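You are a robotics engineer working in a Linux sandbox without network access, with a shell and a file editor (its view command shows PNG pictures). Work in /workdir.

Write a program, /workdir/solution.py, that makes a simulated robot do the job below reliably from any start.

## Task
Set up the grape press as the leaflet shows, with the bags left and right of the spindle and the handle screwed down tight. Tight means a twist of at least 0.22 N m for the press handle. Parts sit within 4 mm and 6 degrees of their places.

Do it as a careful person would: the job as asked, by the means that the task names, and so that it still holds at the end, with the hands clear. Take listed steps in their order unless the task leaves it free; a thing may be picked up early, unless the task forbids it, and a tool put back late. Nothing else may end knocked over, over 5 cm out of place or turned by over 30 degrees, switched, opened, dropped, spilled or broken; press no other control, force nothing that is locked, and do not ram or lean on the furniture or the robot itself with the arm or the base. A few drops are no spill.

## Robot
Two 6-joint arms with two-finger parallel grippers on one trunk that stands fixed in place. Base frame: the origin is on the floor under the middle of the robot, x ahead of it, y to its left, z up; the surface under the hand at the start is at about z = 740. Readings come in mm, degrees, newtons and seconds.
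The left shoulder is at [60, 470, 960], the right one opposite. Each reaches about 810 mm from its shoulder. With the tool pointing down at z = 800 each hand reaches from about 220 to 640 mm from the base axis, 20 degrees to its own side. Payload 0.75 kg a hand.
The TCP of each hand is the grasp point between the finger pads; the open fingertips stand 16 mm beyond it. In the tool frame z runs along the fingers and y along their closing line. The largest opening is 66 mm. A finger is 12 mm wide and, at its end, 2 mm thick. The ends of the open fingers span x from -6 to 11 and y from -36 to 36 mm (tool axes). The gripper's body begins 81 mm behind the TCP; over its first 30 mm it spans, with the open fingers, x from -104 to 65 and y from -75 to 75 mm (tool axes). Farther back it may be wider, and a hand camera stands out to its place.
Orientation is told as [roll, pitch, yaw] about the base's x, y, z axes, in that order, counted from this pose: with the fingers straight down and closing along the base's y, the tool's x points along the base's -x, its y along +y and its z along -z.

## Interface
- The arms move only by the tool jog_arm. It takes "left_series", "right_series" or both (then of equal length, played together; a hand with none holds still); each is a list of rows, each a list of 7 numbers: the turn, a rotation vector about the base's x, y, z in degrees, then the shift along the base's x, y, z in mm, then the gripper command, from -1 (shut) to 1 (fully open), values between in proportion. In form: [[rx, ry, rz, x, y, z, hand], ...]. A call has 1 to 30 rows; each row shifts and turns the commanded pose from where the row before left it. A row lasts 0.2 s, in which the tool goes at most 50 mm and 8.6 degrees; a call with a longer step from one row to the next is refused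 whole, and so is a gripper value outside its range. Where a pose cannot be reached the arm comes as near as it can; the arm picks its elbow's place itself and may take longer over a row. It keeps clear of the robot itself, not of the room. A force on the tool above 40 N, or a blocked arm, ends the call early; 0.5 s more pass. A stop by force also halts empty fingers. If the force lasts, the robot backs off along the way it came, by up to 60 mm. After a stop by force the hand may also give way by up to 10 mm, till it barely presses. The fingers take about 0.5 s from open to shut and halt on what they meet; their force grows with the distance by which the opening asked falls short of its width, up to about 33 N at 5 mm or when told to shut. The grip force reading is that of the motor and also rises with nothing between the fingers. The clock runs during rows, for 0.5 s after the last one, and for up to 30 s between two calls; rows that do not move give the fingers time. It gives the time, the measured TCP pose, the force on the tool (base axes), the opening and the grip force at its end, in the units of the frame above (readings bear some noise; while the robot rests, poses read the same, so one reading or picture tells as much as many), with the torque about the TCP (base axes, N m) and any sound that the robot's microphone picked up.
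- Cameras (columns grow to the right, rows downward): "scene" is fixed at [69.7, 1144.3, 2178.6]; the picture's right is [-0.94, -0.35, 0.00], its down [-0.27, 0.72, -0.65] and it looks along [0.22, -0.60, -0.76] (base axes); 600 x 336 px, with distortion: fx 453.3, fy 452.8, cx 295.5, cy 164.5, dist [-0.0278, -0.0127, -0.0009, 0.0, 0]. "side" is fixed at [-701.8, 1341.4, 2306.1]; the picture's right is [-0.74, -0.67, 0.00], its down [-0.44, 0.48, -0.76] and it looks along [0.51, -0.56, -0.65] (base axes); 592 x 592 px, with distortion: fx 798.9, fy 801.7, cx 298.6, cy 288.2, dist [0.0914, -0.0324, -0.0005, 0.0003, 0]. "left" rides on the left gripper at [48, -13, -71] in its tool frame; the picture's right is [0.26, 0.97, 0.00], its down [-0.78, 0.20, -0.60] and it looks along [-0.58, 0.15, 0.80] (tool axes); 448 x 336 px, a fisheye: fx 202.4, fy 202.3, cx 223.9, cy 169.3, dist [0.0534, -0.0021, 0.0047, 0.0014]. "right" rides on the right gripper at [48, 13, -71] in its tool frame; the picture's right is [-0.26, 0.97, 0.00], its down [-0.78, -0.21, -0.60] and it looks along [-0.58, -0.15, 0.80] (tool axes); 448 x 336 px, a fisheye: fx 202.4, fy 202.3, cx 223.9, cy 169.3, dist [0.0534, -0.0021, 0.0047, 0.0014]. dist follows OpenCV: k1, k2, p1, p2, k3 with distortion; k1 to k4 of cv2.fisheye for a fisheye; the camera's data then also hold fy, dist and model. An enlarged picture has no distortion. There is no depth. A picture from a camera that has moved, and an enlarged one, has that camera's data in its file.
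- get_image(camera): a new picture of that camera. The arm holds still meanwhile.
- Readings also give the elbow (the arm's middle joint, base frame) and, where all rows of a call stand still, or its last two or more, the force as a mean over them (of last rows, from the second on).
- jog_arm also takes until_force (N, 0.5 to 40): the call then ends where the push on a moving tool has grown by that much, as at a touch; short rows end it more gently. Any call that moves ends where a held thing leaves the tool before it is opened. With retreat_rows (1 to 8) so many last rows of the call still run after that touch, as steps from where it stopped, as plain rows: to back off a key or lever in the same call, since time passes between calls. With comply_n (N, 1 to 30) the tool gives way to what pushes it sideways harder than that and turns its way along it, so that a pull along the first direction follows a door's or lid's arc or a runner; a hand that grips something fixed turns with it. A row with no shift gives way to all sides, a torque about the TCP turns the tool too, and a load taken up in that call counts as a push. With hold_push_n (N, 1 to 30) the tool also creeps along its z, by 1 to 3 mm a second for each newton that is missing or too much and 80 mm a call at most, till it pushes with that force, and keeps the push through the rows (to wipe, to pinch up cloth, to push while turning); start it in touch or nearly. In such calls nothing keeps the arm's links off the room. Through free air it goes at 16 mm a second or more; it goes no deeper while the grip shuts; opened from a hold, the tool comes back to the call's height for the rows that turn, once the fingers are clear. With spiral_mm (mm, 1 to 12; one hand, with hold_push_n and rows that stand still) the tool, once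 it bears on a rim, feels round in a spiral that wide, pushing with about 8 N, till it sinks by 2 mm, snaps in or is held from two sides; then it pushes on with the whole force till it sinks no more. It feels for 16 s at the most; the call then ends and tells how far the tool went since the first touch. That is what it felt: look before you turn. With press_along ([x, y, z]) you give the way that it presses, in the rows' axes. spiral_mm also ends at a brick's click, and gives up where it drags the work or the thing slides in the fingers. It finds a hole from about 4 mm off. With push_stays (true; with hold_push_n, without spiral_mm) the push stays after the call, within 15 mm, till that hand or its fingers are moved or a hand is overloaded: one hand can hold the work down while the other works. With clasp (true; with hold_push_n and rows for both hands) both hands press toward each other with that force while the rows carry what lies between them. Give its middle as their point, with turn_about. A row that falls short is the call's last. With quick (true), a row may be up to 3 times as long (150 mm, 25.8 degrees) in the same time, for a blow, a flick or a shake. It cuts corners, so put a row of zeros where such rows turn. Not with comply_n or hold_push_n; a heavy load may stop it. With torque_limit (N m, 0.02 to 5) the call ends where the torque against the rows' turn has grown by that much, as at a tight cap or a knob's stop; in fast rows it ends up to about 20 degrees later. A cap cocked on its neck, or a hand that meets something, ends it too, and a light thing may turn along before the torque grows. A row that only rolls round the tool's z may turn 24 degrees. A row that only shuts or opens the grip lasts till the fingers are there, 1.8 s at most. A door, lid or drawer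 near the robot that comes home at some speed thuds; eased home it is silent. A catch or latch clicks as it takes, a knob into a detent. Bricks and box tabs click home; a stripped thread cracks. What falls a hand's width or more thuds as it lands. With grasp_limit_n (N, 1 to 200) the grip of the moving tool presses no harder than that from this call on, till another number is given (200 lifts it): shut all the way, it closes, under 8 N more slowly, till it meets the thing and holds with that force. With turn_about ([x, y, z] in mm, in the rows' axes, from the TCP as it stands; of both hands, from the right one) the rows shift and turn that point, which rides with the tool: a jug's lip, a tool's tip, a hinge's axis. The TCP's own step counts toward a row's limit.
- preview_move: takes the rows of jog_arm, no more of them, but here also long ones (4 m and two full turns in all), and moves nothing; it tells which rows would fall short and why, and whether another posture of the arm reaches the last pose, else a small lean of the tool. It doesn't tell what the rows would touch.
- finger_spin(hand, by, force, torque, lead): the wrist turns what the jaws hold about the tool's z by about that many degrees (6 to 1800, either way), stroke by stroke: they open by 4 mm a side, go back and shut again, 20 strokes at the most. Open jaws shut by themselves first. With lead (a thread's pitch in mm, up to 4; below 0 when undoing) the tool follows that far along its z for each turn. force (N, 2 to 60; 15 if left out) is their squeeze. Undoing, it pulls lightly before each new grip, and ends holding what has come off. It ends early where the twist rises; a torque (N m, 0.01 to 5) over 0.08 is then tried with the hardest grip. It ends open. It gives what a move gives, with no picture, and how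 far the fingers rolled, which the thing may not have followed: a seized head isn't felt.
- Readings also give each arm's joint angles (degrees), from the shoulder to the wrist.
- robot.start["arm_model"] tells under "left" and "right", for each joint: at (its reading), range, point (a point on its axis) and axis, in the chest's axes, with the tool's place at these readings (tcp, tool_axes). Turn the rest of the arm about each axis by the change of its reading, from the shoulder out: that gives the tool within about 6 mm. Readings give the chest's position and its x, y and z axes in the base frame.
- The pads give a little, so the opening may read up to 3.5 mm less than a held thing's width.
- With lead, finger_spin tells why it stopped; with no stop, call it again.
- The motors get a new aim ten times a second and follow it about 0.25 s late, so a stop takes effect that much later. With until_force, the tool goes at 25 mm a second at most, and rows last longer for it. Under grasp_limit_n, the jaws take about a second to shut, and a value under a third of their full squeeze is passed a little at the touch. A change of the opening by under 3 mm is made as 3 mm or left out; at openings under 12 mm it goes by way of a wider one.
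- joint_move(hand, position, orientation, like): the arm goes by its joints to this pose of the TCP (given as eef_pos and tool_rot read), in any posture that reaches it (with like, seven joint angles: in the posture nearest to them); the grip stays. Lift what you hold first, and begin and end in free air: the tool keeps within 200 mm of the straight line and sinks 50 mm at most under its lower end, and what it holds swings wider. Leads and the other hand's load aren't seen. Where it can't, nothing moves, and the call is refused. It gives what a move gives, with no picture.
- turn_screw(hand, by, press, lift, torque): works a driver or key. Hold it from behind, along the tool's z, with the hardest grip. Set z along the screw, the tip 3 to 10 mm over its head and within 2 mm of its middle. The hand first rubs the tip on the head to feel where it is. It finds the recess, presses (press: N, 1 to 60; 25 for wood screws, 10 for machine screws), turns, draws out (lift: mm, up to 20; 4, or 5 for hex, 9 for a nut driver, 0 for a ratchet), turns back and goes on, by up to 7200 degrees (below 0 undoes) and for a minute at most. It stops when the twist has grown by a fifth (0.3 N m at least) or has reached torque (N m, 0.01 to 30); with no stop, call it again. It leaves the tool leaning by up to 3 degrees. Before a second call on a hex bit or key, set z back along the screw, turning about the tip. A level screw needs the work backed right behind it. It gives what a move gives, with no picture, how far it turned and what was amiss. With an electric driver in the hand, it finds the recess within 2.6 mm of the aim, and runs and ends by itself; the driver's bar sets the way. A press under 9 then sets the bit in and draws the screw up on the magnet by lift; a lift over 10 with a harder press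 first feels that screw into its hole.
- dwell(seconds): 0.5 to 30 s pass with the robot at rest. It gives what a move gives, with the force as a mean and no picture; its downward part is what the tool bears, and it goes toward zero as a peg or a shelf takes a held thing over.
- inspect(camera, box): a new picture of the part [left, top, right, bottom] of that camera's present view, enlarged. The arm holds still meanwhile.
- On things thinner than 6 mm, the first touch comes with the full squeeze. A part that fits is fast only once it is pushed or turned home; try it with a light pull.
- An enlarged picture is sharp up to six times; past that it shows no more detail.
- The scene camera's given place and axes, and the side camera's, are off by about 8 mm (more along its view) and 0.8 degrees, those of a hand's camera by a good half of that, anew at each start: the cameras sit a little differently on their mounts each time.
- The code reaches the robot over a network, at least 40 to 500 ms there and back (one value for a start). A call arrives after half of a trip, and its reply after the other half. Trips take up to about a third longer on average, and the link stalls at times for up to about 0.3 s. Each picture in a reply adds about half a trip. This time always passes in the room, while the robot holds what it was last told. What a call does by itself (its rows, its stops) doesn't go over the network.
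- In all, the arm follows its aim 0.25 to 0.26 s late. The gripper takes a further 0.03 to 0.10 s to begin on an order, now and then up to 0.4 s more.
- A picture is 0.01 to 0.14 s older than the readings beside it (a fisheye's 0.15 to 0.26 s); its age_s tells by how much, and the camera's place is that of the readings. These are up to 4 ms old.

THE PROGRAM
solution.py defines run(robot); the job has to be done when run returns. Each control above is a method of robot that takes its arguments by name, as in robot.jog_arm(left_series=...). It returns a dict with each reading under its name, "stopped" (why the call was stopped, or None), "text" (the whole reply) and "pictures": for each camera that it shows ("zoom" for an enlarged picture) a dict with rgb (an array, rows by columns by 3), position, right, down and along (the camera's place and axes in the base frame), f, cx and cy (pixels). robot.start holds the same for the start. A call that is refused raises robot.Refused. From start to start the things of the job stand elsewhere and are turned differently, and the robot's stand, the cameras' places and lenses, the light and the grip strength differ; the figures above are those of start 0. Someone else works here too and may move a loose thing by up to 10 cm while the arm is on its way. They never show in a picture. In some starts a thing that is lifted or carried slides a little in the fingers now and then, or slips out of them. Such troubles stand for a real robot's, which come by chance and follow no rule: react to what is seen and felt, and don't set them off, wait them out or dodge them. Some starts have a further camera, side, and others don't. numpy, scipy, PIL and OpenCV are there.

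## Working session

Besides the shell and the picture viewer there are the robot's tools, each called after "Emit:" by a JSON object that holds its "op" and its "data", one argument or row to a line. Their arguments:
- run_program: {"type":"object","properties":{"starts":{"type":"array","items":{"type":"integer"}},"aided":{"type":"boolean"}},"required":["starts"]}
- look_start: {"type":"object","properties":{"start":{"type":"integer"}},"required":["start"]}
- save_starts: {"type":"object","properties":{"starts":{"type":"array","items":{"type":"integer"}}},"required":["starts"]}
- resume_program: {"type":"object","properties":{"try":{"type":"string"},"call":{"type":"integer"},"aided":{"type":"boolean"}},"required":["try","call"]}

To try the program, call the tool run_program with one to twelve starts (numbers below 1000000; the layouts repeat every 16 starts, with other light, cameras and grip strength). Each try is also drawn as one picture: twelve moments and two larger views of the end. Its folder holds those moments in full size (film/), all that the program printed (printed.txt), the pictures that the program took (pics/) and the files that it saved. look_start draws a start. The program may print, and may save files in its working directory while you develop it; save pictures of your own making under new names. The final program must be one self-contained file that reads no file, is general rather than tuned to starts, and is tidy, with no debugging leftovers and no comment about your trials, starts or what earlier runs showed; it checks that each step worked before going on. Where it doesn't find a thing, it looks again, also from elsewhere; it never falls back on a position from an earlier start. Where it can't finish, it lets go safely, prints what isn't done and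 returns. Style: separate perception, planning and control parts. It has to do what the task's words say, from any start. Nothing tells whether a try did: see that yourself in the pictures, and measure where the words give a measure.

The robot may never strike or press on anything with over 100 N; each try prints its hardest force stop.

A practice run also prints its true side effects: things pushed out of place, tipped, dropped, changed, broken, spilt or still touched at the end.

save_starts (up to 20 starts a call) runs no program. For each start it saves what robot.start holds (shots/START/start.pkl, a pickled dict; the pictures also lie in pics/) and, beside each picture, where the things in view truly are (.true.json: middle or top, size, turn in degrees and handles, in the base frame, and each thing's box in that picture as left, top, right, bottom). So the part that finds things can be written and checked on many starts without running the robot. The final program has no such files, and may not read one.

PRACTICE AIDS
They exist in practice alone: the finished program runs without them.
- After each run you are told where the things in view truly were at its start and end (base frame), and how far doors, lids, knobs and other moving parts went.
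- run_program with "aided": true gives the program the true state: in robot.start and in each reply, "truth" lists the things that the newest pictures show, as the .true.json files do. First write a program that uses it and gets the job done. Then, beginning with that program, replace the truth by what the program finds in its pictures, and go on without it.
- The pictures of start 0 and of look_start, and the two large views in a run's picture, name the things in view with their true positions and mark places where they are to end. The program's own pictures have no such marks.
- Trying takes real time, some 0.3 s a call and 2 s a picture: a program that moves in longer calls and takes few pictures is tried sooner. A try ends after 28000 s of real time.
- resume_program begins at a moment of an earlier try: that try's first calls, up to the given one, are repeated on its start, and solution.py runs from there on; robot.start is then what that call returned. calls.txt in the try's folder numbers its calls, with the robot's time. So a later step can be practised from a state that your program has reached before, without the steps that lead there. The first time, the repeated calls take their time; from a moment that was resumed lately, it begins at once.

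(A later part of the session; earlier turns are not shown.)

```bash
cd /workdir; cat src/45_detection.py src/50_planning.py
```

```text
def find_base(view):
    """Rough place of the base's middle: the big red disc. None if the view shows none."""
    rgb = view.smooth + 6
    red = (rgb[..., 0] > 1.8 * rgb[..., 1]) & (rgb[..., 0] > 1.6 * rgb[..., 2]) & (rgb[..., 2] > 0.62 * rgb[..., 1])
    x, y = np.mgrid[250:800:4, -450:450:4]
    places = np.dstack([x, y, np.full(x.shape, TABLE_Z + 50)])
    radius = 4 * np.hypot(*np.mgrid[-32:33, -32:33])
    template = (radius < 104) - 0.5 * ((radius >= 112) & (radius < 128))
    match = cv2.filter2D(sample(red.astype(np.float32), view.project(places)), -1, template / (radius < 104).sum(),
                         borderType=cv2.BORDER_CONSTANT)
    return places.reshape(-1, 3)[match.argmax()] if match.max() > 0.4 else None


class Look:
    """A part's tint (see View.tints), how much that varies, and two heights between which it is a prism."""

    def __init__(self, tint, spread, levels):
        self.tint, self.spread, self.levels = np.float32(tint), np.float32(spread), levels

    def likeness(self, view):
        return np.clip(2 - np.linalg.norm((view.tints - self.tint) / self.spread, axis=-1), 0, 1)


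LOOKS = {FULL_RACK: Look((0.22, -0.40, -0.4), (0.14, 0.22, 1.2), (4, 20)),
         STAVE: Look((0.30, -0.50, -0.5), (0.11, 0.18, 1.2), (35, 105)),
         BAG: Look((0.34, 0.27, -0.7), (0.18, 0.16, 1.2), (10, 62)),
         HOOP: Look((0.0, 0.0, -1.1), (0.12, 0.12, 0.42), (17, 21)),
         BOARD: Look((0.24, -0.38, 0.0), (0.10, 0.13, 1.0), (3, 11)),
         SPACER: Look((0.30, -0.23, -0.5), (0.10, 0.11, 1.0), (4, 21)),
         WASHER: Look((0.13, -0.66, 0.1), (0.14, 0.22, 1.2), (3, 8)),
         HANDLE: Look((0.68, -0.05, -0.7), (0.28, 0.15, 1.2), (16, 20))}
PLAN_CELL = 3.0


def plan_of(look, views, cells):
    """For each cell of the table, how much the column over it has this look; 0.3 where none sees it."""
    total, weight = np.full(cells.shape[:2], 0.003), np.full(cells.shape[:2], 0.01)
    for view in views:
        pixels = [view.project(cells + level * UP) for level in look.levels]
        seen = np.min([sample(view.clear, p) * view.frames(p) for p in pixels], 0) > 0.9
        likeness = look.likeness(view)
        total += seen * np.min([sample(likeness, p) for p in pixels], 0)
        weight += seen
    return (total / weight).astype(np.float32)


def footprint_template(kind, pose):
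    """Weights that reward a plan for filling the part's footprint and for leaving its surround empty."""
    half = int((kind.radius + 18) / PLAN_CELL)
    mask = np.zeros((2 * half + 1,) * 2, np.uint8)
    for solid in kind.solids:
        corners = apply(pose, solid.corners)[:, 1::-1] / PLAN_CELL + half
        cv2.fillConvexPoly(mask, cv2.convexHull(np.round(16 * corners).astype(np.int32)), 1, shift=4)
    surround = cv2.dilate(mask, cv2.getStructuringElement(cv2.MORPH_ELLIPSE, (9, 9))) - mask
    return (mask / mask.sum() - 0.7 * (surround / surround.sum())).astype(np.float32)


def spot(kind, views, low, high, count=1):
    """Up to count parts of a kind that stand on the table within a rectangle, as fits, best first."""
    x, y = np.mgrid[low[0]:high[0]:PLAN_CELL, low[1]:high[1]:PLAN_CELL]
    cells = np.dstack([x, y, np.full(x.shape, TABLE_Z)])
    plan = plan_of(LOOKS[kind], views, cells)
    turns = turn(2, np.arange(0, 360 / kind.symmetry, 15 if kind.symmetry > 8 else 7.5))
    scores = np.array([cv2.filter2D(plan, -1, footprint_template(kind, pose), borderType=cv2.BORDER_CONSTANT)
                       for pose in turns])
    found = []
    while len(found) < count and scores.max() > 0.3:
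        which, i, j = np.unravel_index(scores.argmax(), scores.shape)
        fit = fit_pose(kind, shift(*cells[i, j]) @ turns[which], views, [0.01, 0.01, 6, 4, 4, 0.01])
        fit.score = scores.max()  # DEV
        scores[:, np.hypot(x - x[i, j], y - y[i, j]) < max(45, 0.9 * kind.radius)] = 0
        if fit.share > 0.3:
            found.append(fit)
    return found


class Sighting:
    """The base as one hand's camera saw it at known joint readings."""

    def __init__(self, hand, readings, view, fit):
        self.hand, self.readings = hand, readings
        self.seen = inverse(view.pose) @ fit.pose @ shift(z=SOCKET_TOP)
        self.doubt = np.hypot(fit.doubt, [0.07] * 3 + [0.4] * 3)


def calibrate(models, base, sightings):
    """The arm models and the base's pose that explain the sightings best."""
    def unpack(x):
        fitted = {hand: ArmModel(hand, models[hand].nominal_mount, x[18 * i:18 * i + 18] * ArmModel.SPREAD)
                  for i, hand in enumerate(HANDS)}
        return fitted, shift(x[36], x[37], TABLE_Z) @ turn(2, x[38])

    def residuals(x):
        fitted, pose = unpack(x)
        rows = []
        for hand, model in fitted.items():
            own = [sighting for sighting in sightings if sighting.hand == hand]
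            if own:
                cameras = model.camera(model.true_joints(np.array([sighting.readings for sighting in own])))
                miss = inverse(pose @ shift(z=SOCKET_TOP)) @ cameras @ np.array([sighting.seen for sighting in own])
                rows.append(np.c_[rotation_vector(miss), miss[:, :3, 3]] / [sighting.doubt for sighting in own])
        return np.r_[np.vstack(rows).ravel(), x[:36], x[38] / 3]

    x = np.r_[np.concatenate([models[hand].errors / ArmModel.SPREAD for hand in HANDS]), base[:2, 3], heading(base[:, 0])]
    x = robust_fit(residuals, x, 6 * len(sightings), scale=30, iterations=2)
    x = robust_fit(residuals, x, 6 * len(sightings), scale=3, iterations=2)
    return unpack(x)


# ======================================================================================
# Planning
# ======================================================================================

class Relief:
    """Height map of the things on the table, widened by a safety margin."""
    CELL, ORIGIN, SIZE = 1.5, np.array([100.0, -900.0]), (640, 1200)

    def __init__(self, things):
        self.heights = np.full(self.SIZE, TABLE_Z, np.float32)
        bodies = [apply(pose, solid.corners) for thing in things for solid, pose in thing.solids()]
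        for corners in sorted(bodies, key=lambda corners: corners[:, 2].max()):
            cells = (corners[:, :2] - self.ORIGIN)[:, ::-1] / self.CELL
            outline = cv2.convexHull(np.round(16 * cells).astype(np.int32))
            cv2.fillConvexPoly(self.heights, outline, float(corners[:, 2].max()), shift=4)
        self.widened = {0: self.heights}

    def depth(self, points, margin):
        """How far the deepest point of each set lies under the surface (negative: above it)."""
        cells = int(round(margin / self.CELL))
        if cells not in self.widened:
            disc = cv2.getStructuringElement(cv2.MORPH_ELLIPSE, (2 * cells + 1,) * 2)
            self.widened[cells] = cv2.dilate(self.heights, disc)
        index = np.clip((points[..., :2] - self.ORIGIN) / self.CELL + 0.5, 0, np.subtract(self.SIZE, 1)).astype(int)
        return (self.widened[cells][index[..., 0], index[..., 1]] - points[..., 2]).max(-1)


class Space:
    """Where one arm, with what it holds, can go among the things and beside the other arm."""

    def __init__(self, model, things, other_balls, opening, load=None):
        self.model, self.hand, self.other_balls = model, model.hand, other_balls
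        self.relief, self.rng = Relief(things), np.random.default_rng(0)
        shape = GRIPPER[self.hand]
        self.points, self.load_balls = shape.points(opening)[shape.sparse], np.empty((0, 4))
        if load:
            self.points = np.vstack([self.points, apply(load.pose, load.kind.points)])
            self.load_balls = np.append(load.middle(), load.kind.radius)[None]

    def apart(self, joints):
        """Gap to the other arm."""
        centres, radii = arm_balls(self.hand, joints, self.load_balls)
        other_centres, other_radii = self.other_balls
        gaps = np.linalg.norm(centres[..., None, :] - other_centres, axis=-1) - radii[:, None] - other_radii
        return gaps.min((-1, -2))

    def free(self, joints, margin):
        frames = arm_frames(self.hand, joints)
        return ((self.relief.depth(apply(frames[-1], self.points), margin) < -margin)
                & (self.relief.depth(apply(frames[2], FOREARM_POINTS), margin) < -margin)
                & (self.apart(joints) > margin))

    def connects(self, start, goal, margin):
        steps = int(np.abs(goal - start).max() * 12 / margin) + 2
        return all(self.free(np.linspace(start, goal, count), margin).all() for count in (6, steps))

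    def climb(self, joints, margin):
        """Postures straight up from the given one until the hand is in free air, or None."""
        pose, rungs = tool_pose(self.hand, joints), [joints]
        for height in np.arange(10, 330, 10):
            if self.free(rungs[-1], margin):
                return rungs
            rungs.append(solve_joints(self.hand, shift(z=height) @ pose, min(JOINT_LOW[2], joints[2])))
            if self.model.room(rungs[-1]) < -5 or np.abs(rungs[-1] - rungs[-2]).max() > 25:
                break
        return None

    def cross(self, start, goal, margin):
        """Corner postures of a short free path between two free postures, or None."""
        if self.connects(start, goal, margin):
            return [start, goal]
        weights = np.array([3, 3, 2.5, 1, 1, 0.6])
        for corners, scatter in ((1, 18), (1, 40), (2, 25), (2, 45)):
            along = np.sort(self.rng.uniform(0, 1, (400, corners, 1)), axis=1)
            vias = start + along * (goal - start) + self.rng.normal(size=(400, corners, 6)) * scatter / weights ** 0.5
            vias = np.clip(vias, JOINT_LOW + 5, JOINT_HIGH - 5)
            paths = [[start, *via, goal] for via in vias[self.free(vias, margin + 10).all(1)]]
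            paths.sort(key=lambda path: np.linalg.norm(np.diff(path, axis=0) * weights, axis=1).sum())
            for path in paths[:60]:
                if all(self.connects(a, b, margin) for a, b in zip(path, path[1:])):
                    return path
        return None

    def route(self, start, goal):
        """The way up, the way across and the way down, as lists of postures; None if there is none."""
        for margin in (24, 12):
            up, down = self.climb(start, margin), self.climb(goal, margin)
            across = up and down and self.cross(up[-1], down[-1], margin)
            if across:
                return up, across, down[::-1]
        return None


def look_postures(model, target, distances, elevations=range(15, 90, 10)):
    """Postures whose camera has the target in the part of its picture that the fingers leave free."""
    sight = unit(np.array([-0.24, -CAMERA_ON_TOOL[model.hand][1] / 200, 1.0]))
    to_tool = screw(np.r_[np.degrees(np.cross(sight, UP)), 0, 0, 0]) @ shift(*-CAMERA_ON_TOOL[model.hand])
    azimuth, elevation, roll = (grid.ravel() for grid in np.meshgrid(range(0, 360, 12), elevations, range(0, 360, 20)))
    aims = shift(*target) @ turn(2, azimuth) @ turn(1, -90 - elevation) @ turn(2, roll)
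    joints = solve_joints(model.hand, np.vstack([aims @ shift(z=-distance) @ to_tool for distance in distances]))
    return joints[model.room(joints) > 7]


def spread_postures(postures, count):
    """So many of the postures, as unlike each other as can be, in an order that keeps the way short."""
    scaled = postures / np.maximum(postures.std(0), 1)
    chosen = [int(np.argmin(np.linalg.norm(scaled - scaled.mean(0), axis=1)))]
    while len(chosen) < count:
        chosen.append(int(np.linalg.norm(scaled[:, None] - scaled[chosen], axis=2).min(1).argmax()))
    tour = [chosen.pop(0)]
    while chosen:
        tour.append(chosen.pop(int(np.abs(postures[chosen] - postures[tour[-1]]).max(1).argmin())))
    return postures[tour]


class Option:
    """One hand with one grasp at one pose of a part; drop is how far above it the hand has to let go."""

    def __init__(self, hand, grasp, part_pose, cost, drop):
        self.hand, self.grasp, self.part_pose, self.cost, self.drop = hand, grasp, part_pose, cost, drop

    def tool(self):
        return self.part_pose @ self.grasp.pose


def posture_cost(model, joints):
    """Grows toward the ends of the joints' ranges, most toward the stretched elbow."""
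    stretch = np.maximum(0, 1 - (joints[..., 2] - JOINT_LOW[2]) / 35)
    return np.maximum(0, 1 - model.room(joints) / 20) ** 2 + stretch ** 2


def hand_options(model, grasps, poses, relief, gap, most_drop):
    """For each grasp the best of the part's poses at which this hand can use it, or None."""
    hand, poses = model.hand, np.array(poses)
    tools = poses[None] @ np.array([grasp.pose for grasp in grasps])[:, None]
    joints, highest, raised = (solve_joints(hand, shift(z=z) @ tools, least)
                               for z, least in ((0, 0), (most_drop, 0), (120, JOINT_LOW[2])))
    room, most_room = model.room(joints), model.room(highest)
    usable = (np.maximum(room, most_room) >= 0) & (model.room(raised) >= -3) & (np.abs(raised - joints).max(-1) < 75)
    least_drops = most_drop * np.clip(-room / np.maximum(most_room - room, 1e-6), 0, 1)
    postures = posture_cost(model, joints)
    result = []
    for index, grasp in enumerate(grasps):
        best = None
        points = GRIPPER[hand].points(min(grasp.width + gap, MAX_OPENING))
        for which in sorted(np.flatnonzero(usable[index]), key=postures[index].__getitem__):
            cost = grasp.cost + postures[index, which]
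            if best and cost >= best.cost:
                break
            placed = apply(tools[index, which], points)
            drop = max(least_drops[index, which], relief.depth(placed, 1.5) + 0.5)
            if drop > most_drop:
                continue
            if relief.depth(apply(arm_frames(hand, joints[index, which])[2], FOREARM_POINTS), 15) > -10:
                continue
            crowding = sum(np.clip(relief.depth(placed[points[:, 2] < -10], margin) + margin - drop, 0, 12)
                           for margin in (3, 6))
            cost += 0.08 * drop + 0.05 * crowding
            if not best or cost < best.cost:
                best = Option(hand, grasp, poses[which], cost, drop)
        result.append(best)
    return result


def options(models, kind, poses, relief, gap, most_drop=0.0):
    poses = [pose @ twist for pose in poses for twist in kind.turns]
    return [option for hand in HANDS for option in hand_options(models[hand], kind.grasps, poses, relief, gap, most_drop)]


def pick_options(models, kind, pose, others):
    return options(models, kind, [pose], Relief(others + [Thing(kind, pose)]), kind.pick_gap)


def place_options(models, kind, poses, others):
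    return options(models, kind, poses, Relief(others), kind.release_gap, kind.most_drop)


class Carry:
    """One hand takes a part up and sets it down, in its place (final) or where it can be taken anew."""

    def __init__(self, thing, pick, place, final):
        self.thing, self.pick, self.place, self.final = thing, pick, place, final
        self.cost = pick.cost + place.cost


def carries(thing, picks, places, final):
    return [Carry(thing, pick, place, final) for pick, place in zip(picks, places) if pick and place]


def cheapest(choices):
    return min(choices, key=lambda choice: choice.cost, default=None)


def table_rests(kind, base, things):
    """Free poses on the table, nearest to the robot's middle first."""
    relief = Relief(things)
    spots = [shift(x, y, TABLE_Z) for x in base[0, 3] + np.arange(kind.radius - 235, 150, 35) for y in range(-330, 331, 55)]
    spots = [spot for spot in spots if relief.depth(apply(spot, circle(kind.radius / 2)), kind.radius / 2 + 20) < 1]
    spots.sort(key=lambda spot: np.hypot(spot[0, 3] - 250, spot[1, 3]))
    return [spot @ turn(2, yaw) for spot in spots[:24:2] for yaw in np.arange(0, 360 / kind.symmetry, 30)]


def plan_carry(models, things, candidates, target, rests):
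    """The next carry that gets one of the candidates to the target, by way of a rest if that is safer."""
    kind = candidates[0].kind
    others = {thing: [other for other in things if other is not thing] for thing in candidates}
    picks = {thing: pick_options(models, kind, thing.pose, others[thing]) for thing in candidates}
    best = cheapest(carry for thing in candidates
                    for carry in carries(thing, picks[thing], place_options(models, kind, [target], others[thing]), True))
    least = best.cost if best else np.inf
    places, relief = place_options(models, kind, [target], things), Relief(things)
    for rest in rests() if least > 2.2 else ():
        second = cheapest(carries(None, pick_options(models, kind, rest, things), places, True))
        if second and second.cost + 1 < least:
            down = options(models, kind, [rest], relief, kind.release_gap)
            first = cheapest(carry for thing in candidates for carry in carries(thing, picks[thing], down, False))
            if first and first.cost + second.cost + 1 < least:
                best, least = first, first.cost + second.cost + 1
    return best
```

```bash
cd /workdir; cat src/60_control.py src/70_workcell.py src/75_handling.py
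```

```text
# ======================================================================================
# Control
# ======================================================================================

LOG = []  # DEV
class Trouble(Exception):
    """A step did not go as planned."""


def reported_tool(reply, hand):
    pose = shift(*reply[hand + "_eef_pos"])
    pose[:3, :3] = Rotation.from_euler("xyz", reply[hand + "_tool_rot"], degrees=True).as_matrix()
    return pose @ TOOL_DOWN


def reported_camera(picture):
    pose = shift(*picture["position"])
    axes = np.array([picture["right"], picture["down"], picture["along"]]).T
    pose[:3, :3] = Rotation.from_matrix(axes).as_matrix()
    return pose


class Arm:
    """One arm with its gripper and camera. Poses and joint angles are true ones, not readings."""
    # The soft joints come to rest off their aim: by their weight, and by friction against the last motion.
    DROOP, DROOP_PER_LOAD = np.array([0, -0.33, 0, 0, 0, 0]), np.array([0, 0.16, 0.19, 0.2, 0, 0])
    LAG, LAG_PER_LOAD = np.array([0.07, 0.28, 0.35, 0.15, 0.17, 0.08]), np.array([0, 0.055, 0, 0, 0, 0])
    DEAD_BAND = np.array([0.06, 0.3, 0.25, 0.15, 0.15, 0.2])

    def __init__(self, robot, hand):
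        self.robot, self.hand, self.lens = robot, hand, robot.start["pictures"][hand]
        self.model = ArmModel(hand, inverse(reported_tool(robot.start, hand)) @ reported_camera(self.lens))
        self.take_readings(robot.start)
        self.aim = reported_tool(robot.start, hand)  # the commanded pose, as the robot has it
        self.grip = 1.0
        self.trim, self.direction = np.zeros(6), np.zeros(6)
        self.load = None  # the Thing in the hand, with its pose in the tool frame

    def take_readings(self, reply):
        """Joint readings, made finer by the reported tool pose."""
        coarse, back = np.delete(reply[self.hand + "_joint angles"], 2), inverse(reported_tool(reply, self.hand))

        def residuals(joints):
            miss = back @ tool_pose(self.hand, joints)
            return np.r_[(joints - coarse) / 0.04, miss[:3, 3] / 0.1, rotation_vector(miss) / 0.07]

        self.readings = robust_fit(residuals, coarse, 0, 1, iterations=1)
        self.opening, self.squeeze = reply[self.hand + "_grip_width"], reply[self.hand + "_finger_force"]
        self.reply = reply

    def joints(self):
        return self.model.true_joints(self.readings)

    def pose(self):
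        return tool_pose(self.hand, self.joints())

    def solids(self):
        return arm_solids(self.hand, self.joints(), self.opening)

    def balls(self, joints=None):
        load = [np.append(self.load.middle(), self.load.kind.radius)] if self.load else np.empty((0, 4))
        return arm_balls(self.hand, self.joints() if joints is None else joints, load)

    def row_to(self, aim):
        """Rows that take the commanded pose to a new aim."""
        step = np.r_[rotation_vector(aim @ inverse(self.aim)), aim[:3, 3] - self.aim[:3, 3]]
        count = int(max(np.linalg.norm(step[:3]) / 8.4, np.linalg.norm(step[3:]) / 49)) + 1
        self.aim = aim
        return [[*map(float, step / count), self.grip]] * count

    def play(self, rows):
        for first in range(0, len(rows), 30):
            reply = self.robot.jog_arm(**{self.hand + "_series": rows[first:first + 30]})
            self.take_readings(reply)
            if reply["stopped"]:
                self.aim = reported_tool(reply, self.hand)
                raise Trouble(f"the {self.hand} arm stopped: {reply['stopped']}")

    def synchronise(self, rise):
        """Rise, then give the robot an absolute aim, from which later rows count."""
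        self.play(self.row_to(shift(z=rise) @ self.aim))
        angles = Rotation.from_matrix((self.aim @ TOOL_DOWN)[:3, :3]).as_euler("xyz", degrees=True)
        self.take_readings(self.robot.joint_move(
            hand=self.hand, position=self.aim[:3, 3].tolist(), orientation=angles.tolist(),
            like=np.insert(self.readings, 2, 0).tolist()))

    def rows_through(self, postures):
        """One row for each posture, aimed so that the soft joints end up there."""
        rows, last = [], self.joints()
        for joints in postures:
            moving = np.abs(joints - last) > self.DEAD_BAND
            self.direction = np.where(moving, np.sign(joints - last), self.direction)
            last = np.where(moving, joints, last)
            torques = gravity_torques(self.hand, joints)
            ahead = self.direction * (self.LAG + self.LAG_PER_LOAD * np.abs(torques))
            aim = self.model.readings(joints) + ahead - self.DROOP - self.DROOP_PER_LOAD * torques + self.trim
            aim[1:3] = min(aim[1], JOINT_HIGH[1] + 0.9), max(aim[2], 15.0)
            rows += self.row_to(tool_pose(self.hand, aim))
        return rows

    def paced(self, corners, pace):
        """Postures along the corners, about pace mm apart, with gentle ends."""
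        corners = np.array(corners)
        legs = np.diff(corners, axis=0)
        travel = np.linalg.norm(np.diff(tool_pose(self.hand, corners)[:, :3, 3], axis=0), axis=1)
        marks = np.r_[0, np.cumsum(np.maximum(travel, 7 * np.abs(legs).max(1)) + 1e-6)]
        share = np.linspace(0, 1, int(1.3 * marks[-1] / pace) + 2)[1:]
        share = 0.4 * share + 0.3 * (1 - np.cos(np.pi * share))
        return [np.array([np.interp(s * marks[-1], marks, column) for column in corners.T]) for s in share]

    def follow(self, route):
        up, across, down = route
        postures = self.paced(up, 18) if len(up) > 1 else []
        for leg in zip(across, across[1:]):
            postures += self.paced(leg, 40)
        postures += self.paced(down, 18) if len(down) > 1 else []
        self.trim *= 0.5
        self.play(self.rows_through(postures + postures[-1:]))

    def glide(self, pose, pace=8.0, learn=True):
        """Go straight to a pose nearby; in free air, learn from where the arm came to rest."""
        start = self.pose()
        step = np.r_[rotation_vector(pose @ inverse(start)), pose[:3, 3] - start[:3, 3]]
        count = int(max(np.linalg.norm(step[3:]), 4 * np.linalg.norm(step[:3])) / pace) + 1
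        poses = [shift(*start[:3, 3]) @ screw(step * (i + 1) / count) @ shift(*-start[:3, 3]) @ start for i in range(count)]
        postures = list(solve_joints(self.hand, np.array(poses), JOINT_LOW[2] - 4))
        self.play(self.rows_through(postures + postures[-1:]))
        LOG.append(dict(hand=self.hand, want=postures[-1], got=self.joints(), start=solve_joints(self.hand, start), readings=self.readings, aim=solve_joints(self.hand, self.aim), trim=self.trim.copy(), direction=self.direction.copy(), learn=learn, n=self.robot.n))  # DEV
        if learn:
            self.trim = np.clip(self.trim + 0.7 * (postures[-1] - self.joints()), -3, 3)

    def miss(self, pose, point):
        """How far a point of the tool frame is from where the pose would put it."""
        return apply(self.pose(), point) - apply(pose, point)

    def settle(self, pose, point, tolerance, rise_tolerance=3.0, tries=6):
        """Glide until a point of the tool frame is within the tolerance sideways."""
        for _ in range(tries):
            self.glide(pose)
            miss = self.miss(pose, point)
            if np.hypot(*miss[:2]) < tolerance and abs(miss[2]) < rise_tolerance:
                break

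    def open_to(self, opening):
        self.grip = float(np.clip(2 * opening / MAX_OPENING - 1, -1, 1))
        self.play(self.row_to(self.aim) * 3)

    def blank_view(self, joints=None):
        """What the camera's geometry is at a posture, without taking a picture."""
        return View(self.lens, self.model.camera(self.joints() if joints is None else joints))

    def picture(self, points=None, border=0.1):
        """The camera's whole view, or the part of it round the points, enlarged."""
        self.take_readings(self.robot.dwell(seconds=0.5))
        view = self.blank_view()
        if points is None:
            return View(self.robot.get_image(camera=self.hand)["pictures"][self.hand], view.pose)
        pixels = np.clip(view.project(points), 0, view.size)
        middle, half = (pixels.min(0) + pixels.max(0)) / 2, max((0.5 + border) * np.ptp(pixels, axis=0).max(), 35)
        corners = np.r_[np.maximum(middle - half, 0), np.minimum(middle + half, view.size)]
        return View(self.robot.inspect(camera=self.hand, box=[int(c) for c in corners])["pictures"]["zoom"], view.pose)


class Workcell:
    """Both arms and what is known of the table."""

    def __init__(self, robot):
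        self.arms = {hand: Arm(robot, hand) for hand in HANDS}
        self.things = [Thing(STAND, shift(z=TABLE_Z)), Thing(UNSEEN, shift(z=TABLE_Z))]
        self.base = None

    @property
    def models(self):
        return {hand: arm.model for hand, arm in self.arms.items()}

    def space(self, arm, other_joints=None):
        other = self.arms[OTHER[arm.hand]]
        return Space(arm.model, self.things, other.balls(other_joints), arm.opening, arm.load)

    def travel(self, arm, goal):
        """Go to a posture; the other arm makes way if it has to."""
        route = self.space(arm).route(arm.joints(), goal)
        if route is None:
            self.park(self.arms[OTHER[arm.hand]])
            route = self.space(arm).route(arm.joints(), goal)
        if route is None:
            raise Trouble(f"the {arm.hand} arm finds no free way")
        arm.follow(route)

    def park(self, arm):
        route = self.space(arm).route(arm.joints(), PARKED)
        if route is None:
            raise Trouble(f"the {arm.hand} arm finds no free way back")
        arm.follow(route)

    def screens(self, but=()):
        """All solids that may hide something."""
        owners = [thing for thing in self.things if len(thing.kind.edges)] + list(self.arms.values())
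        solids = [solid for owner in owners if owner not in but for solid in owner.solids()]
        for arm in self.arms.values():
            if arm.load and arm.load not in but and arm not in but:
                solids += Thing(arm.load.kind, arm.pose() @ arm.load.pose).solids()
        return solids

    def wake(self):
        """Bring both arms from wherever they stand to their own sides."""
        for arm in self.arms.values():
            arm.synchronise(max(15.0, TABLE_Z + 320 - arm.aim[2, 3]))
        for arm in sorted(self.arms.values(), key=lambda arm: MIRROR[arm.hand] * arm.aim[1, 3]):
            self.park(arm)

    def free_looks(self, arm, target, distances, margin, elevations=range(15, 90, 10)):
        postures = look_postures(arm.model, target, distances, elevations)
        postures = postures[np.random.default_rng(0).permutation(len(postures))[:900]]
        return postures[self.space(arm).free(postures, margin)]

    def sight_base(self, arm, rough):
        """Measure the base from where the arm is. While the arm's errors are unknown, find it first."""
        pose, spread = self.base, [0.7, 0.7, 0.7, 4, 4, 4]
        if rough:
            middle = find_base(arm.picture())
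            if middle is None:
                return None
            pose, spread = shift(middle[0], middle[1], TABLE_Z), [3.5, 3.5, 4.5, 9, 9, 10]
        view = arm.picture(apply(pose, BASE.solids[0].corners), border=0.12)
        view.screens = arm.solids()
        fits = [fit_pose(BASE, pose, [view], spread, pose @ shift(z=SOCKET_TOP))]
        while fits[-1].share < 0.7 and len(fits) < 4:
            pose = max(fits, key=lambda fit: fit.share).pose
            fits.append(fit_pose(BASE, pose, [view], [3, 3, 3, 4, 4, 7], pose @ shift(z=SOCKET_TOP)))
        fit = max(fits, key=lambda fit: fit.share)
        return Sighting(arm.hand, arm.readings, view, fit) if fit.share > 0.55 and fit.count > 150 else None

    def learn(self, sightings):
        start = shift(535, 0, TABLE_Z) if self.base is None else self.base
        models, self.base = calibrate(self.models, start, sightings)
        for hand, arm in self.arms.items():
            arm.model = models[hand]

    def calibrate_arms(self):
        """Look at the base from many postures, to learn where it is and how each arm misreads."""
        sightings = []
        for hand, arm in self.arms.items():
            target = np.array([535, -50, TABLE_Z + 50]) if self.base is None else apply(self.base, [0, 0, 50])
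            postures = self.free_looks(arm, target, [420], 60, [45, 55, 65])
            for posture in spread_postures(postures, 6):
                self.travel(arm, posture)
                sightings += filter(None, [self.sight_base(arm, rough=True)])
                if any(sighting.hand == hand for sighting in sightings):
                    break
            else:
                raise Trouble("the base is not to be seen")
            self.learn(sightings)
            self.things[1:] = [Thing(CLUTTER, self.base), Thing(BASE, self.base), Thing(LEAFLET, self.base)]
            postures = self.free_looks(arm, apply(self.base, [0, 0, 50]), [240, 300, 380], 50, range(25, 80, 10))
            for posture in spread_postures(postures, 12):
                self.travel(arm, posture)
                sightings += filter(None, [self.sight_base(arm, sum(s.hand == hand for s in sightings) < 4)])
                self.learn(sightings)
            if sum(sighting.hand == hand for sighting in sightings) < 6:
                raise Trouble(f"the {hand} camera does not see the base well")
            self.park(arm)
        self.things[1:] = [Thing(CLUTTER, self.base), Thing(BASE, self.base), Thing(LEAFLET, self.base)]
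        self.sightings = sightings  # DEV

    def overlook(self, arm, target, distances, turn_away=0):
        """A wide picture of a place, from as steeply above as the arm can manage."""
        postures = self.free_looks(arm, target, distances, 30, range(35, 95, 10))
        if not len(postures):
            return None
        steepness = -unit(target - arm.model.camera(postures)[:, :3, 3])[:, 2]
        order = np.argsort(np.abs(postures - arm.joints()).max(1) / 600 - steepness)
        self.travel(arm, postures[order[min(turn_away, len(order) - 1)]])
        view = arm.picture()
        view.screens = [solid for any_arm in self.arms.values() for solid in any_arm.solids()]
        return view

    def overlook_table(self, turn_away=0):
        views = []
        for hand, arm in self.arms.items():
            for x, y in ((-110, 420), (110, 420), (110, 200), (-110, 200), (-190, 30)):
                views.append(self.overlook(arm, apply(self.base, [x, -MIRROR[hand] * y, 0]), [340, 400], turn_away))
            self.park(arm)
        return [view for view in views if view]

    def others(self, thing):
        return [other for other in self.things if other is not thing]

    def loose(self, kind):
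        return [thing for thing in self.things if thing.kind is kind and not thing.in_place]

    def survey(self):
        """Find all the parts on the table; look again from other postures while any is missing."""
        wanted = {FULL_RACK: 1, BAG: 2, HOOP: 1, BOARD: 1, SPACER: 2, WASHER: 1, HANDLE: 1}
        views, middle = [], self.base[:2, 3]
        for turn_away in (0, 12, 40):
            views += self.overlook_table(turn_away)
            found = [Thing(BASE, self.base)]
            for kind, count in wanted.items():
                screens = [solid for thing in found for solid in thing.solids()]
                fits = spot(kind, [view.behind(screens) for view in views], middle - [310, 650], middle + [290, 650], count)
                found += [Thing(kind, fit.pose) for fit in fits]
            if len(found) == 1 + sum(wanted.values()):
                break
        else:
            missing = [kind.name for kind, count in wanted.items() if sum(thing.kind is kind for thing in found) < count]
            raise Trouble("not found: " + ", ".join(missing))
        rack = found.pop(1).pose
        self.things = [Thing(STAND, shift(z=TABLE_Z)), Thing(LEAFLET, self.base), Thing(RACK, rack), *found]
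        self.things += [Thing(STAVE, rack @ slot) for slot in RACK_SLOTS]


def raised(arm, pose, height=0.0):
    return solve_joints(arm.hand, shift(z=height) @ pose, JOINT_LOW[2])


def clearing_height(points, things, margin):
    """How far the points have to rise to pass over the things with a margin."""
    return max(0.0, Relief(things).depth(points, margin) + margin)


class Handler:
    """Picks parts up and sets them down."""

    def __init__(self, cell):
        self.cell = cell

    def close_up(self, arm, thing):
        """Measure a standing part with the camera of the hand that is over it."""
        view = arm.picture(apply(thing.pose, thing.kind.corners), border=0.2)
        view.screens = self.cell.screens(but=[thing])
        fit = fit_pose(thing.kind, thing.pose, [view], [0.4, 0.4, 3, 4, 4, 1.5])
        log('close', thing.kind.name, fit, thing.pose)  # DEV
        if fit.share < 0.45:
            raise Trouble(f"the {thing.kind.name} is not where it was")
        thing.pose = fit.pose

    def pick(self, thing, option):
        cell, arm, grasp = self.cell, self.cell.arms[option.hand], option.grasp
        thing.pose, opening = option.part_pose, min(grasp.width + thing.kind.pick_gap, MAX_OPENING)
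        arm.open_to(opening)
        hover = clearing_height(apply(option.tool(), GRIPPER[arm.hand].points(opening)), cell.things, 12)
        cell.travel(arm, raised(arm, option.tool(), hover + 25))
        self.close_up(arm, thing)
        arm.glide(shift(z=hover) @ thing.pose @ grasp.pose)
        self.close_up(arm, thing)
        tool = thing.pose @ grasp.pose
        arm.settle(shift(z=hover - 8) @ tool, PAD, 2.0)
        arm.settle(shift(z=6) @ tool, PAD, 1.2)
        arm.settle(tool, PAD, 1.2, 1.5, tries=3)
        print('   at grasp', arm.miss(tool, PAD).round(1))  # DEV
        arm.open_to(0)
        print('   shut', arm.opening, arm.squeeze, 'for', round(grasp.width, 1), arm.miss(tool, PAD).round(1))  # DEV
        if not grasp.width - 7 < arm.opening < grasp.width + 4:
            raise Trouble(f"the fingers did not shut on the {thing.kind.name}")
        held = inverse(arm.pose()) @ thing.pose
        held[1, 3] = inverse(grasp.pose)[1, 3]
        arm.load = Thing(thing.kind, held)
        cell.things.remove(thing)
        arm.glide(shift(z=30) @ arm.pose(), learn=False)

    def post_watcher(self, arm, poses):
        """Put the other hand's camera where it sees the load at the last of these poses from the side."""
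        cell, watcher, kind = self.cell, self.cell.arms[OTHER[arm.hand]], arm.load.kind
        postures = [raised(arm, pose @ inverse(arm.load.pose)) for pose in poses]
        middle = apply(poses[-1], kind.middle)
        looks = look_postures(watcher.model, middle, [210, 280, 350], range(15, 60, 10))
        looks = np.vstack([watcher.joints(), looks[np.random.default_rng(0).permutation(len(looks))[:600]]])
        free = cell.space(watcher, postures[0]).free(looks, 30)
        for posture in postures[1:]:
            free &= cell.space(watcher, posture).apart(looks) > 30
        looks = looks[free][:60]
        if not len(looks):
            cell.park(watcher)
            return None
        own = arm.model.camera(postures[-1])[:3, 3]
        screens = cell.screens(but=cell.arms.values()) + arm_solids(arm.hand, postures[-1], arm.opening)
        points = apply(poses[-1], kind.points)
        merits = []
        for joints in looks:
            view = watcher.blank_view(joints)
            seen = view.frames(view.project(points), 25)
            seen &= ~hidden(view.eye, points, screens + GRIPPER[watcher.hand].solids(tool_pose(watcher.hand, joints), watcher.opening), 0)
            across = np.sin(np.radians(angle_between(view.eye - middle, own - middle)))
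            merits.append(seen.mean() * (0.3 + across) * 300 / (150 + np.linalg.norm(view.eye - middle))
                          + 0.15 * np.allclose(joints, watcher.joints()))
        best = looks[np.argmax(merits)]
        if not np.allclose(best, watcher.joints()):
            cell.travel(watcher, best)
        return watcher

    def anchored_view(self, arm, points, but=()):
        """An enlarged picture whose camera pose is corrected by what it shows of the base."""
        cell = self.cell
        view = arm.picture(points)
        view.screens = cell.screens(but=[*but, *cell.loose(BASE)])
        fit = fit_pose(BASE, cell.base, [view], [0.15, 0.15, 0.15, 1, 1, 1], cell.base @ shift(z=SOCKET_TOP))
        log('anchor', arm.hand, fit, cell.base)  # DEV
        if fit.share > 0.6 and fit.count > 60:
            view.pose = cell.base @ inverse(fit.pose) @ view.pose
        view.screens = cell.screens(but=[*but, *(arm.load for arm in cell.arms.values())])
        return view

    def measure_load(self, arm, watcher, target, spread):
        """Find how the part lies in the hand."""
        kind, pose = arm.load.kind, arm.pose() @ arm.load.pose
        points = np.vstack([apply(pose, kind.corners), apply(target, kind.corners)])
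        views = [self.anchored_view(eye, points) for eye in (arm, watcher) if eye]
        pose = arm.pose() @ arm.load.pose
        fit = fit_pose(kind, pose, views, spread, arm.pose() @ shift(*PAD))
        log('held', kind.name, fit, pose)  # DEV
        if fit.share > 0.4:
            arm.load.pose = inverse(arm.pose()) @ fit.pose
        return fit

    def place(self, arm, option):
        cell, kind, target = self.cell, arm.load.kind, option.part_pose
        points = np.vstack([apply(target, kind.points), apply(option.tool(), GRIPPER[arm.hand].points(arm.opening))])
        hover = clearing_height(points, cell.things, 10)
        entry = max(0, Relief(cell.things).depth(apply(target, kind.points), 0)) if kind is not BAG else 20
        if kind is STAVE: entry = 20
        print('   hover', round(hover), 'entry', round(entry))  # DEV
        watcher = self.post_watcher(arm, [target, shift(z=hover + 15) @ target, shift(z=entry + 15) @ target])

        def tool(height):
            return shift(z=height) @ target @ inverse(arm.load.pose)

        cell.travel(arm, raised(arm, tool(hover + 15)))
        arm.glide(tool(hover + 5))
        self.measure_load(arm, watcher, shift(z=entry) @ target, [2, 4, 2, 3, 2, 3])
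        foot = arm.load.pose[:3, 3]
        arm.settle(tool(hover), foot, 1.5)
        heights = np.linspace(hover, entry + 6, int((hover - entry - 6) / 25) + 2)[1:]
        for height in heights:
            arm.settle(tool(height), foot, 1.5, 5, tries=3)
            print('   down', round(height), arm.miss(tool(height), foot).round(1))  # DEV
        self.measure_load(arm, watcher, target, [0.7, 1, 0.7, 1, 1, 1])
        foot = arm.load.pose[:3, 3]
        arm.settle(tool(entry + 4), foot, 0.8, 2.5)
        print('   entry', arm.miss(tool(entry + 4), foot).round(1))  # DEV
        if getattr(self, 'stop', 0): return watcher  # DEV
        low = option.drop
        for height in np.linspace(entry - 7, low - 3, int((entry - 7 - low) / 20) + 2):
            arm.glide(tool(height), pace=4, learn=False)
            print('   push', round(height), arm.miss(tool(height), foot).round(1), arm.reply[arm.hand + '_force'])  # DEV
        thing = Thing(kind, target)
        arm.open_to(arm.opening + 2 + kind.release_gap)
        arm.load = None
        cell.things.append(thing)
        print('   open', arm.opening)  # DEV
        arm.glide(shift(z=40) @ arm.pose(), learn=False)
        views = [self.anchored_view(eye, apply(target, kind.corners), but=[thing]) for eye in (arm, watcher) if eye]
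        fit = fit_pose(kind, target, views, [1.5, 1.5, 2, 2, 2, 3])
        log('placed', kind.name, fit, target)  # DEV
        thing.pose = fit.pose
        thing.in_place = True


def log(what, name, fit, prior):  # DEV
    print('  ', what, name, 'share %.2f n %d' % (fit.share, fit.count), 'd', (fit.pose[:3, 3] - prior[:3, 3]).round(1), rotation_vector(fit.pose @ inverse(prior)).round(1), 'doubt', fit.doubt.round(1))  # DEV
```

```bash
cd /workdir; cat solution.py; for f in harness exp build plan_all show vis offline; do echo "--- $f"; cat dev/$f.py; done; ls runs
```

```text
import sys,time
sys.path.insert(0, '/workdir/dev')
from exp import *
def run(robot):
    robot=H.Proxy(robot)
    try:
        c=H.load('014_start9/bags',robot); h=Handler(c); h.stop=1
        target=c.base@SOCKET_PLACES[0]
        cr=plan_carry(c.models,c.things,c.loose(STAVE),target,lambda:[])
        arm=c.arms[cr.pick.hand]; h.pick(cr.thing,cr.pick); w=h.place(arm,cr.place); T=cr.place.part_pose
        H.save('entry',robot,(c,cr))
        rng=np.random.default_rng(0); foot=arm.load.pose[:3,3]
        where=lambda:(inverse(target)@arm.pose()@arm.load.pose)
        for k in range(36):
            o=rng.uniform(-2,2,2); tool=lambda z:shift(o[0],o[1],z)@T@inverse(arm.load.pose)
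            arm.glide(tool(27),learn=False); arm.settle(tool(24),foot,1.5,2,tries=2); tr=[]
            for z in (21.5,19,16,13):
                arm.glide(tool(z),learn=False); tr.append(where()[:3,3].round(1))
                if tr[-1][2]<17: break
            print(k,'IN ' if tr[-1][2]<17.5 else 'out',*tr,round(wrap(heading(where()[:3,0]),180),1))
            if k%12==11:
                arm.glide(tool(27),learn=False); h.measure_load(arm,w,T,[.7,1,.7,1,1,1])
    except Exception: traceback.print_exc()
    finally: H.dump()
--- harness
"""dev only: logging robot proxy + checkpoints"""
import pickle, os, numpy as np
import lib
np.set_printoptions(suppress=True,linewidth=200)
class Proxy:
    def __init__(s,robot,n=0): s._r=robot; s.n=n; s.Refused=robot.Refused; s.start=robot.start; s.truth=robot.start.get('truth'); s.time=0
    def __getattr__(s,name):
        f=getattr(s._r,name)
        def call(**k):
            s.n+=1; r=f(**k)
            if r.get('truth'): s.truth=r['truth']
            s.time=r.get('time_s',s.time)
            return r
        return call
class P(pickle.Pickler):
    def persistent_id(s,o):
        if isinstance(o,Proxy): return 'robot'
        if isinstance(o,lib.Kind): return [k for k,v in vars(lib).items() if v is o][0]
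class U(pickle.Unpickler):
    def persistent_load(s,i): return s.robot if i=='robot' else getattr(lib,i)
def save(name,robot,obj):
    with open(name+'.ck','wb') as f: P(f).dump((robot.n,obj))
    print('checkpoint',name,'call',robot.n,'time',robot.time)
def load(path,robot=None):
    with open(path if path.startswith('/') else f'/workdir/runs/{path}.ck','rb') as f:
        u=U(f); u.robot=robot; n,obj=u.load()
    if robot is not None: robot.n=n
    return obj
VIEWS=[]
_pic=lib.Arm.picture
def picture(s,*a,**k):
    v=_pic(s,*a,**k); VIEWS.append(dict(n=s.robot.n,hand=s.hand,readings=s.readings.copy(),opening=s.opening,view=v)); return v
lib.Arm.picture=picture
def dump():
    pickle.dump(lib.LOG,open('glides.pk','wb'))
    for d in VIEWS:
        for k in ('smooth','edge_maps','clear','tints'): d['view'].__dict__.pop(k,None)
    with open('views.ck','wb') as f: P(f).dump((0,VIEWS))
--- exp
from lib import *
import harness as H, traceback
def truth(robot,word):
    print('   TRUTH',[(t['name'],t['centre'],t['yaw'],t.get('tilt')) for t in robot.truth or [] if word in t['name']])
def install(c,kind,target,rests):
    h=Handler(c)
    for _ in range(3):
        cr=plan_carry(c.models,c.things,c.loose(kind),target,rests)
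        print(kind.name,'call',h.cell.arms['left'].robot.n,cr.pick.hand,'tilt',round(angle_between(cr.pick.grasp.pose[:3,2],-UP)),'w',round(cr.pick.grasp.width),'drop',round(cr.place.drop),'cost %.1f'%cr.cost,cr.final)
        h.pick(cr.thing,cr.pick); h.place(c.arms[cr.pick.hand],cr.place)
        c.things[-1].in_place=cr.final
        if cr.final: break
--- build
import glob,sys
def source(): return ''.join(open(f).read() for f in sorted(glob.glob('/workdir/src/[0-9]*.py')))
def write(path): open(path,'w').write(source())
if __name__=='__main__':
    write('/workdir/dev/lib.py')
    if 'final' in sys.argv: write('/workdir/solution.py')
--- plan_all
import sys; sys.path.insert(0,'/workdir/dev')
from vis import *; import harness as H
from offline import *
c=H.load('011_start0/cal'); M=c.models
for s in [int(a) for a in sys.argv[1:]] or range(16):
    base,th=layout(s); out=[]; t0=time.time()
    free=list(range(8))
    def go(kind,target,rests):
        o=''
        for _ in range(3):
            cand=[t for t in th if t.kind is kind and not t.in_place]
            cr=plan_carry(M,th,cand,target,rests)
            if not cr: o+='NONE'; t=cand[0]; break
            t=cr.thing; o+=f'{desc(cr.place)}/{cr.cost:.1f}'
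            if cr.final: break
            o+=' > '; t.pose=cr.place.part_pose
        t.pose=target; t.in_place=True; out.append(kind.name[:2]+':'+o)
    tr=lambda k:(lambda:table_rests(k,base,th))
    for p in BAG_PLACES: go(BAG,base@p,tr(BAG))
    for i in (0,7,1,6,2,5,3,4):
        free.remove(i); go(STAVE,base@SOCKET_PLACES[i],lambda:[base@SOCKET_PLACES[j] for j in free])
    go(HOOP,base@HOOP_PLACE,tr(HOOP)); z=STACK_FLOOR
    for k in (BOARD,SPACER,SPACER,WASHER): go(k,base@shift(z=z),tr(k)); z+=k.height
    go(HANDLE,base@shift(z=SPINDLE_TIP-5),tr(HANDLE))
    print(s,BASES[s],round(time.time()-t0),' | '.join(out),flush=True)
--- show
import sys; sys.path.insert(0,'/workdir/dev')
from vis import *; import harness as H; from mont import mont
run=sys.argv[1]; V=H.load(run+'/views'); print(len(V),[(i,d['n'],d['hand'][0]) for i,d in enumerate(V)][-12:])
idx=eval(sys.argv[2]); mont([V[i]['view'].rgb[:,:,::-1] for i in idx],'/workdir/view/a.png',int(sys.argv[3]) if len(sys.argv)>3 else 3,int(sys.argv[4]) if len(sys.argv)>4 else None)
--- vis
from lib import *
def overlay(view,items,scale=2,col=(0,255,0)):
    im=cv2.resize(view.rgb[:,:,::-1],None,fx=scale,fy=scale,interpolation=cv2.INTER_CUBIC)
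    for kind,pose in items:
        t=Trace(view,kind,pose,pose,np.ones(6),2000)
        for u in np.round((t.pixels+.5)*scale-.5).astype(int): im[u[1],u[0]]=col; im[u[1]+1,u[0]]=col; im[u[1],u[0]+1]=col
    return im
def cam2view(c):
    P=np.eye(4); P[:3,:3]=c.R; P[:3,3]=c.p; return View(c.d,P)
def pp(T): return str(np.round(T[:3,3],1))+str(np.round(rotation_vector(T),1))
--- offline
from lib import *
import json,time
L=json.load(open('/workdir/dev/layouts.json'))
BASES=[(510,50),(560,-50),(510,-50),(560,0),(560,-50),(560,-50),(560,0),(560,-100),(510,-100),(510,-150),(510,-50),(560,0),(510,-150),(510,-50),(510,50),(560,-100)]
KN={'stave':STAVE,'hoop':HOOP,'bag':BAG,'board':BOARD,'block':SPACER,'washer':WASHER,'handle':HANDLE}
def truth_things(T):
    out=[]
    for t in T:
        k=KN.get(t['name'].split()[-1])
        if k: out.append(Thing(k,shift(t['centre'][0],t['centre'][1],t['foot_top_z'][0])@turn(2,t['yaw'])))
    return out
def layout(s):
    base=shift(*BASES[s%16],TABLE_Z); th=truth_things(L[str(s%16)]['things'])
    st=[t for t in th if t.kind is STAVE]; c=np.mean([t.pose[:3,3] for t in st],0)
    rack=shift(c[0],c[1],TABLE_Z)@turn(2,heading(st[0].pose[:3,0]))
    return base,[Thing(BASE,base),Thing(LEAFLET,base),Thing(RACK,rack)]+th
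def desc(o): return '-' if o is None else '%s t%d w%d d%.0f c%.1f'%(o.hand[0].upper(),round(angle_between(o.grasp.pose[:3,2],-UP)),o.grasp.width,o.drop,o.cost)
def best(os,f=lambda o:True): return min([o for o in os if o and f(o)],key=lambda o:o.cost,default=None)
002_start0
003_start0
004_start1
004_start12
004_start15
004_start7
005_start1
006_start1
006_start6
007_start1
007_start12
007_start6
008_start1
009_start1
010_start0
011_start0
011_start1
011_start12
011_start3
011_start7
011_start9
012_start9
013_start9
014_start9
015_start9
016_start9
```

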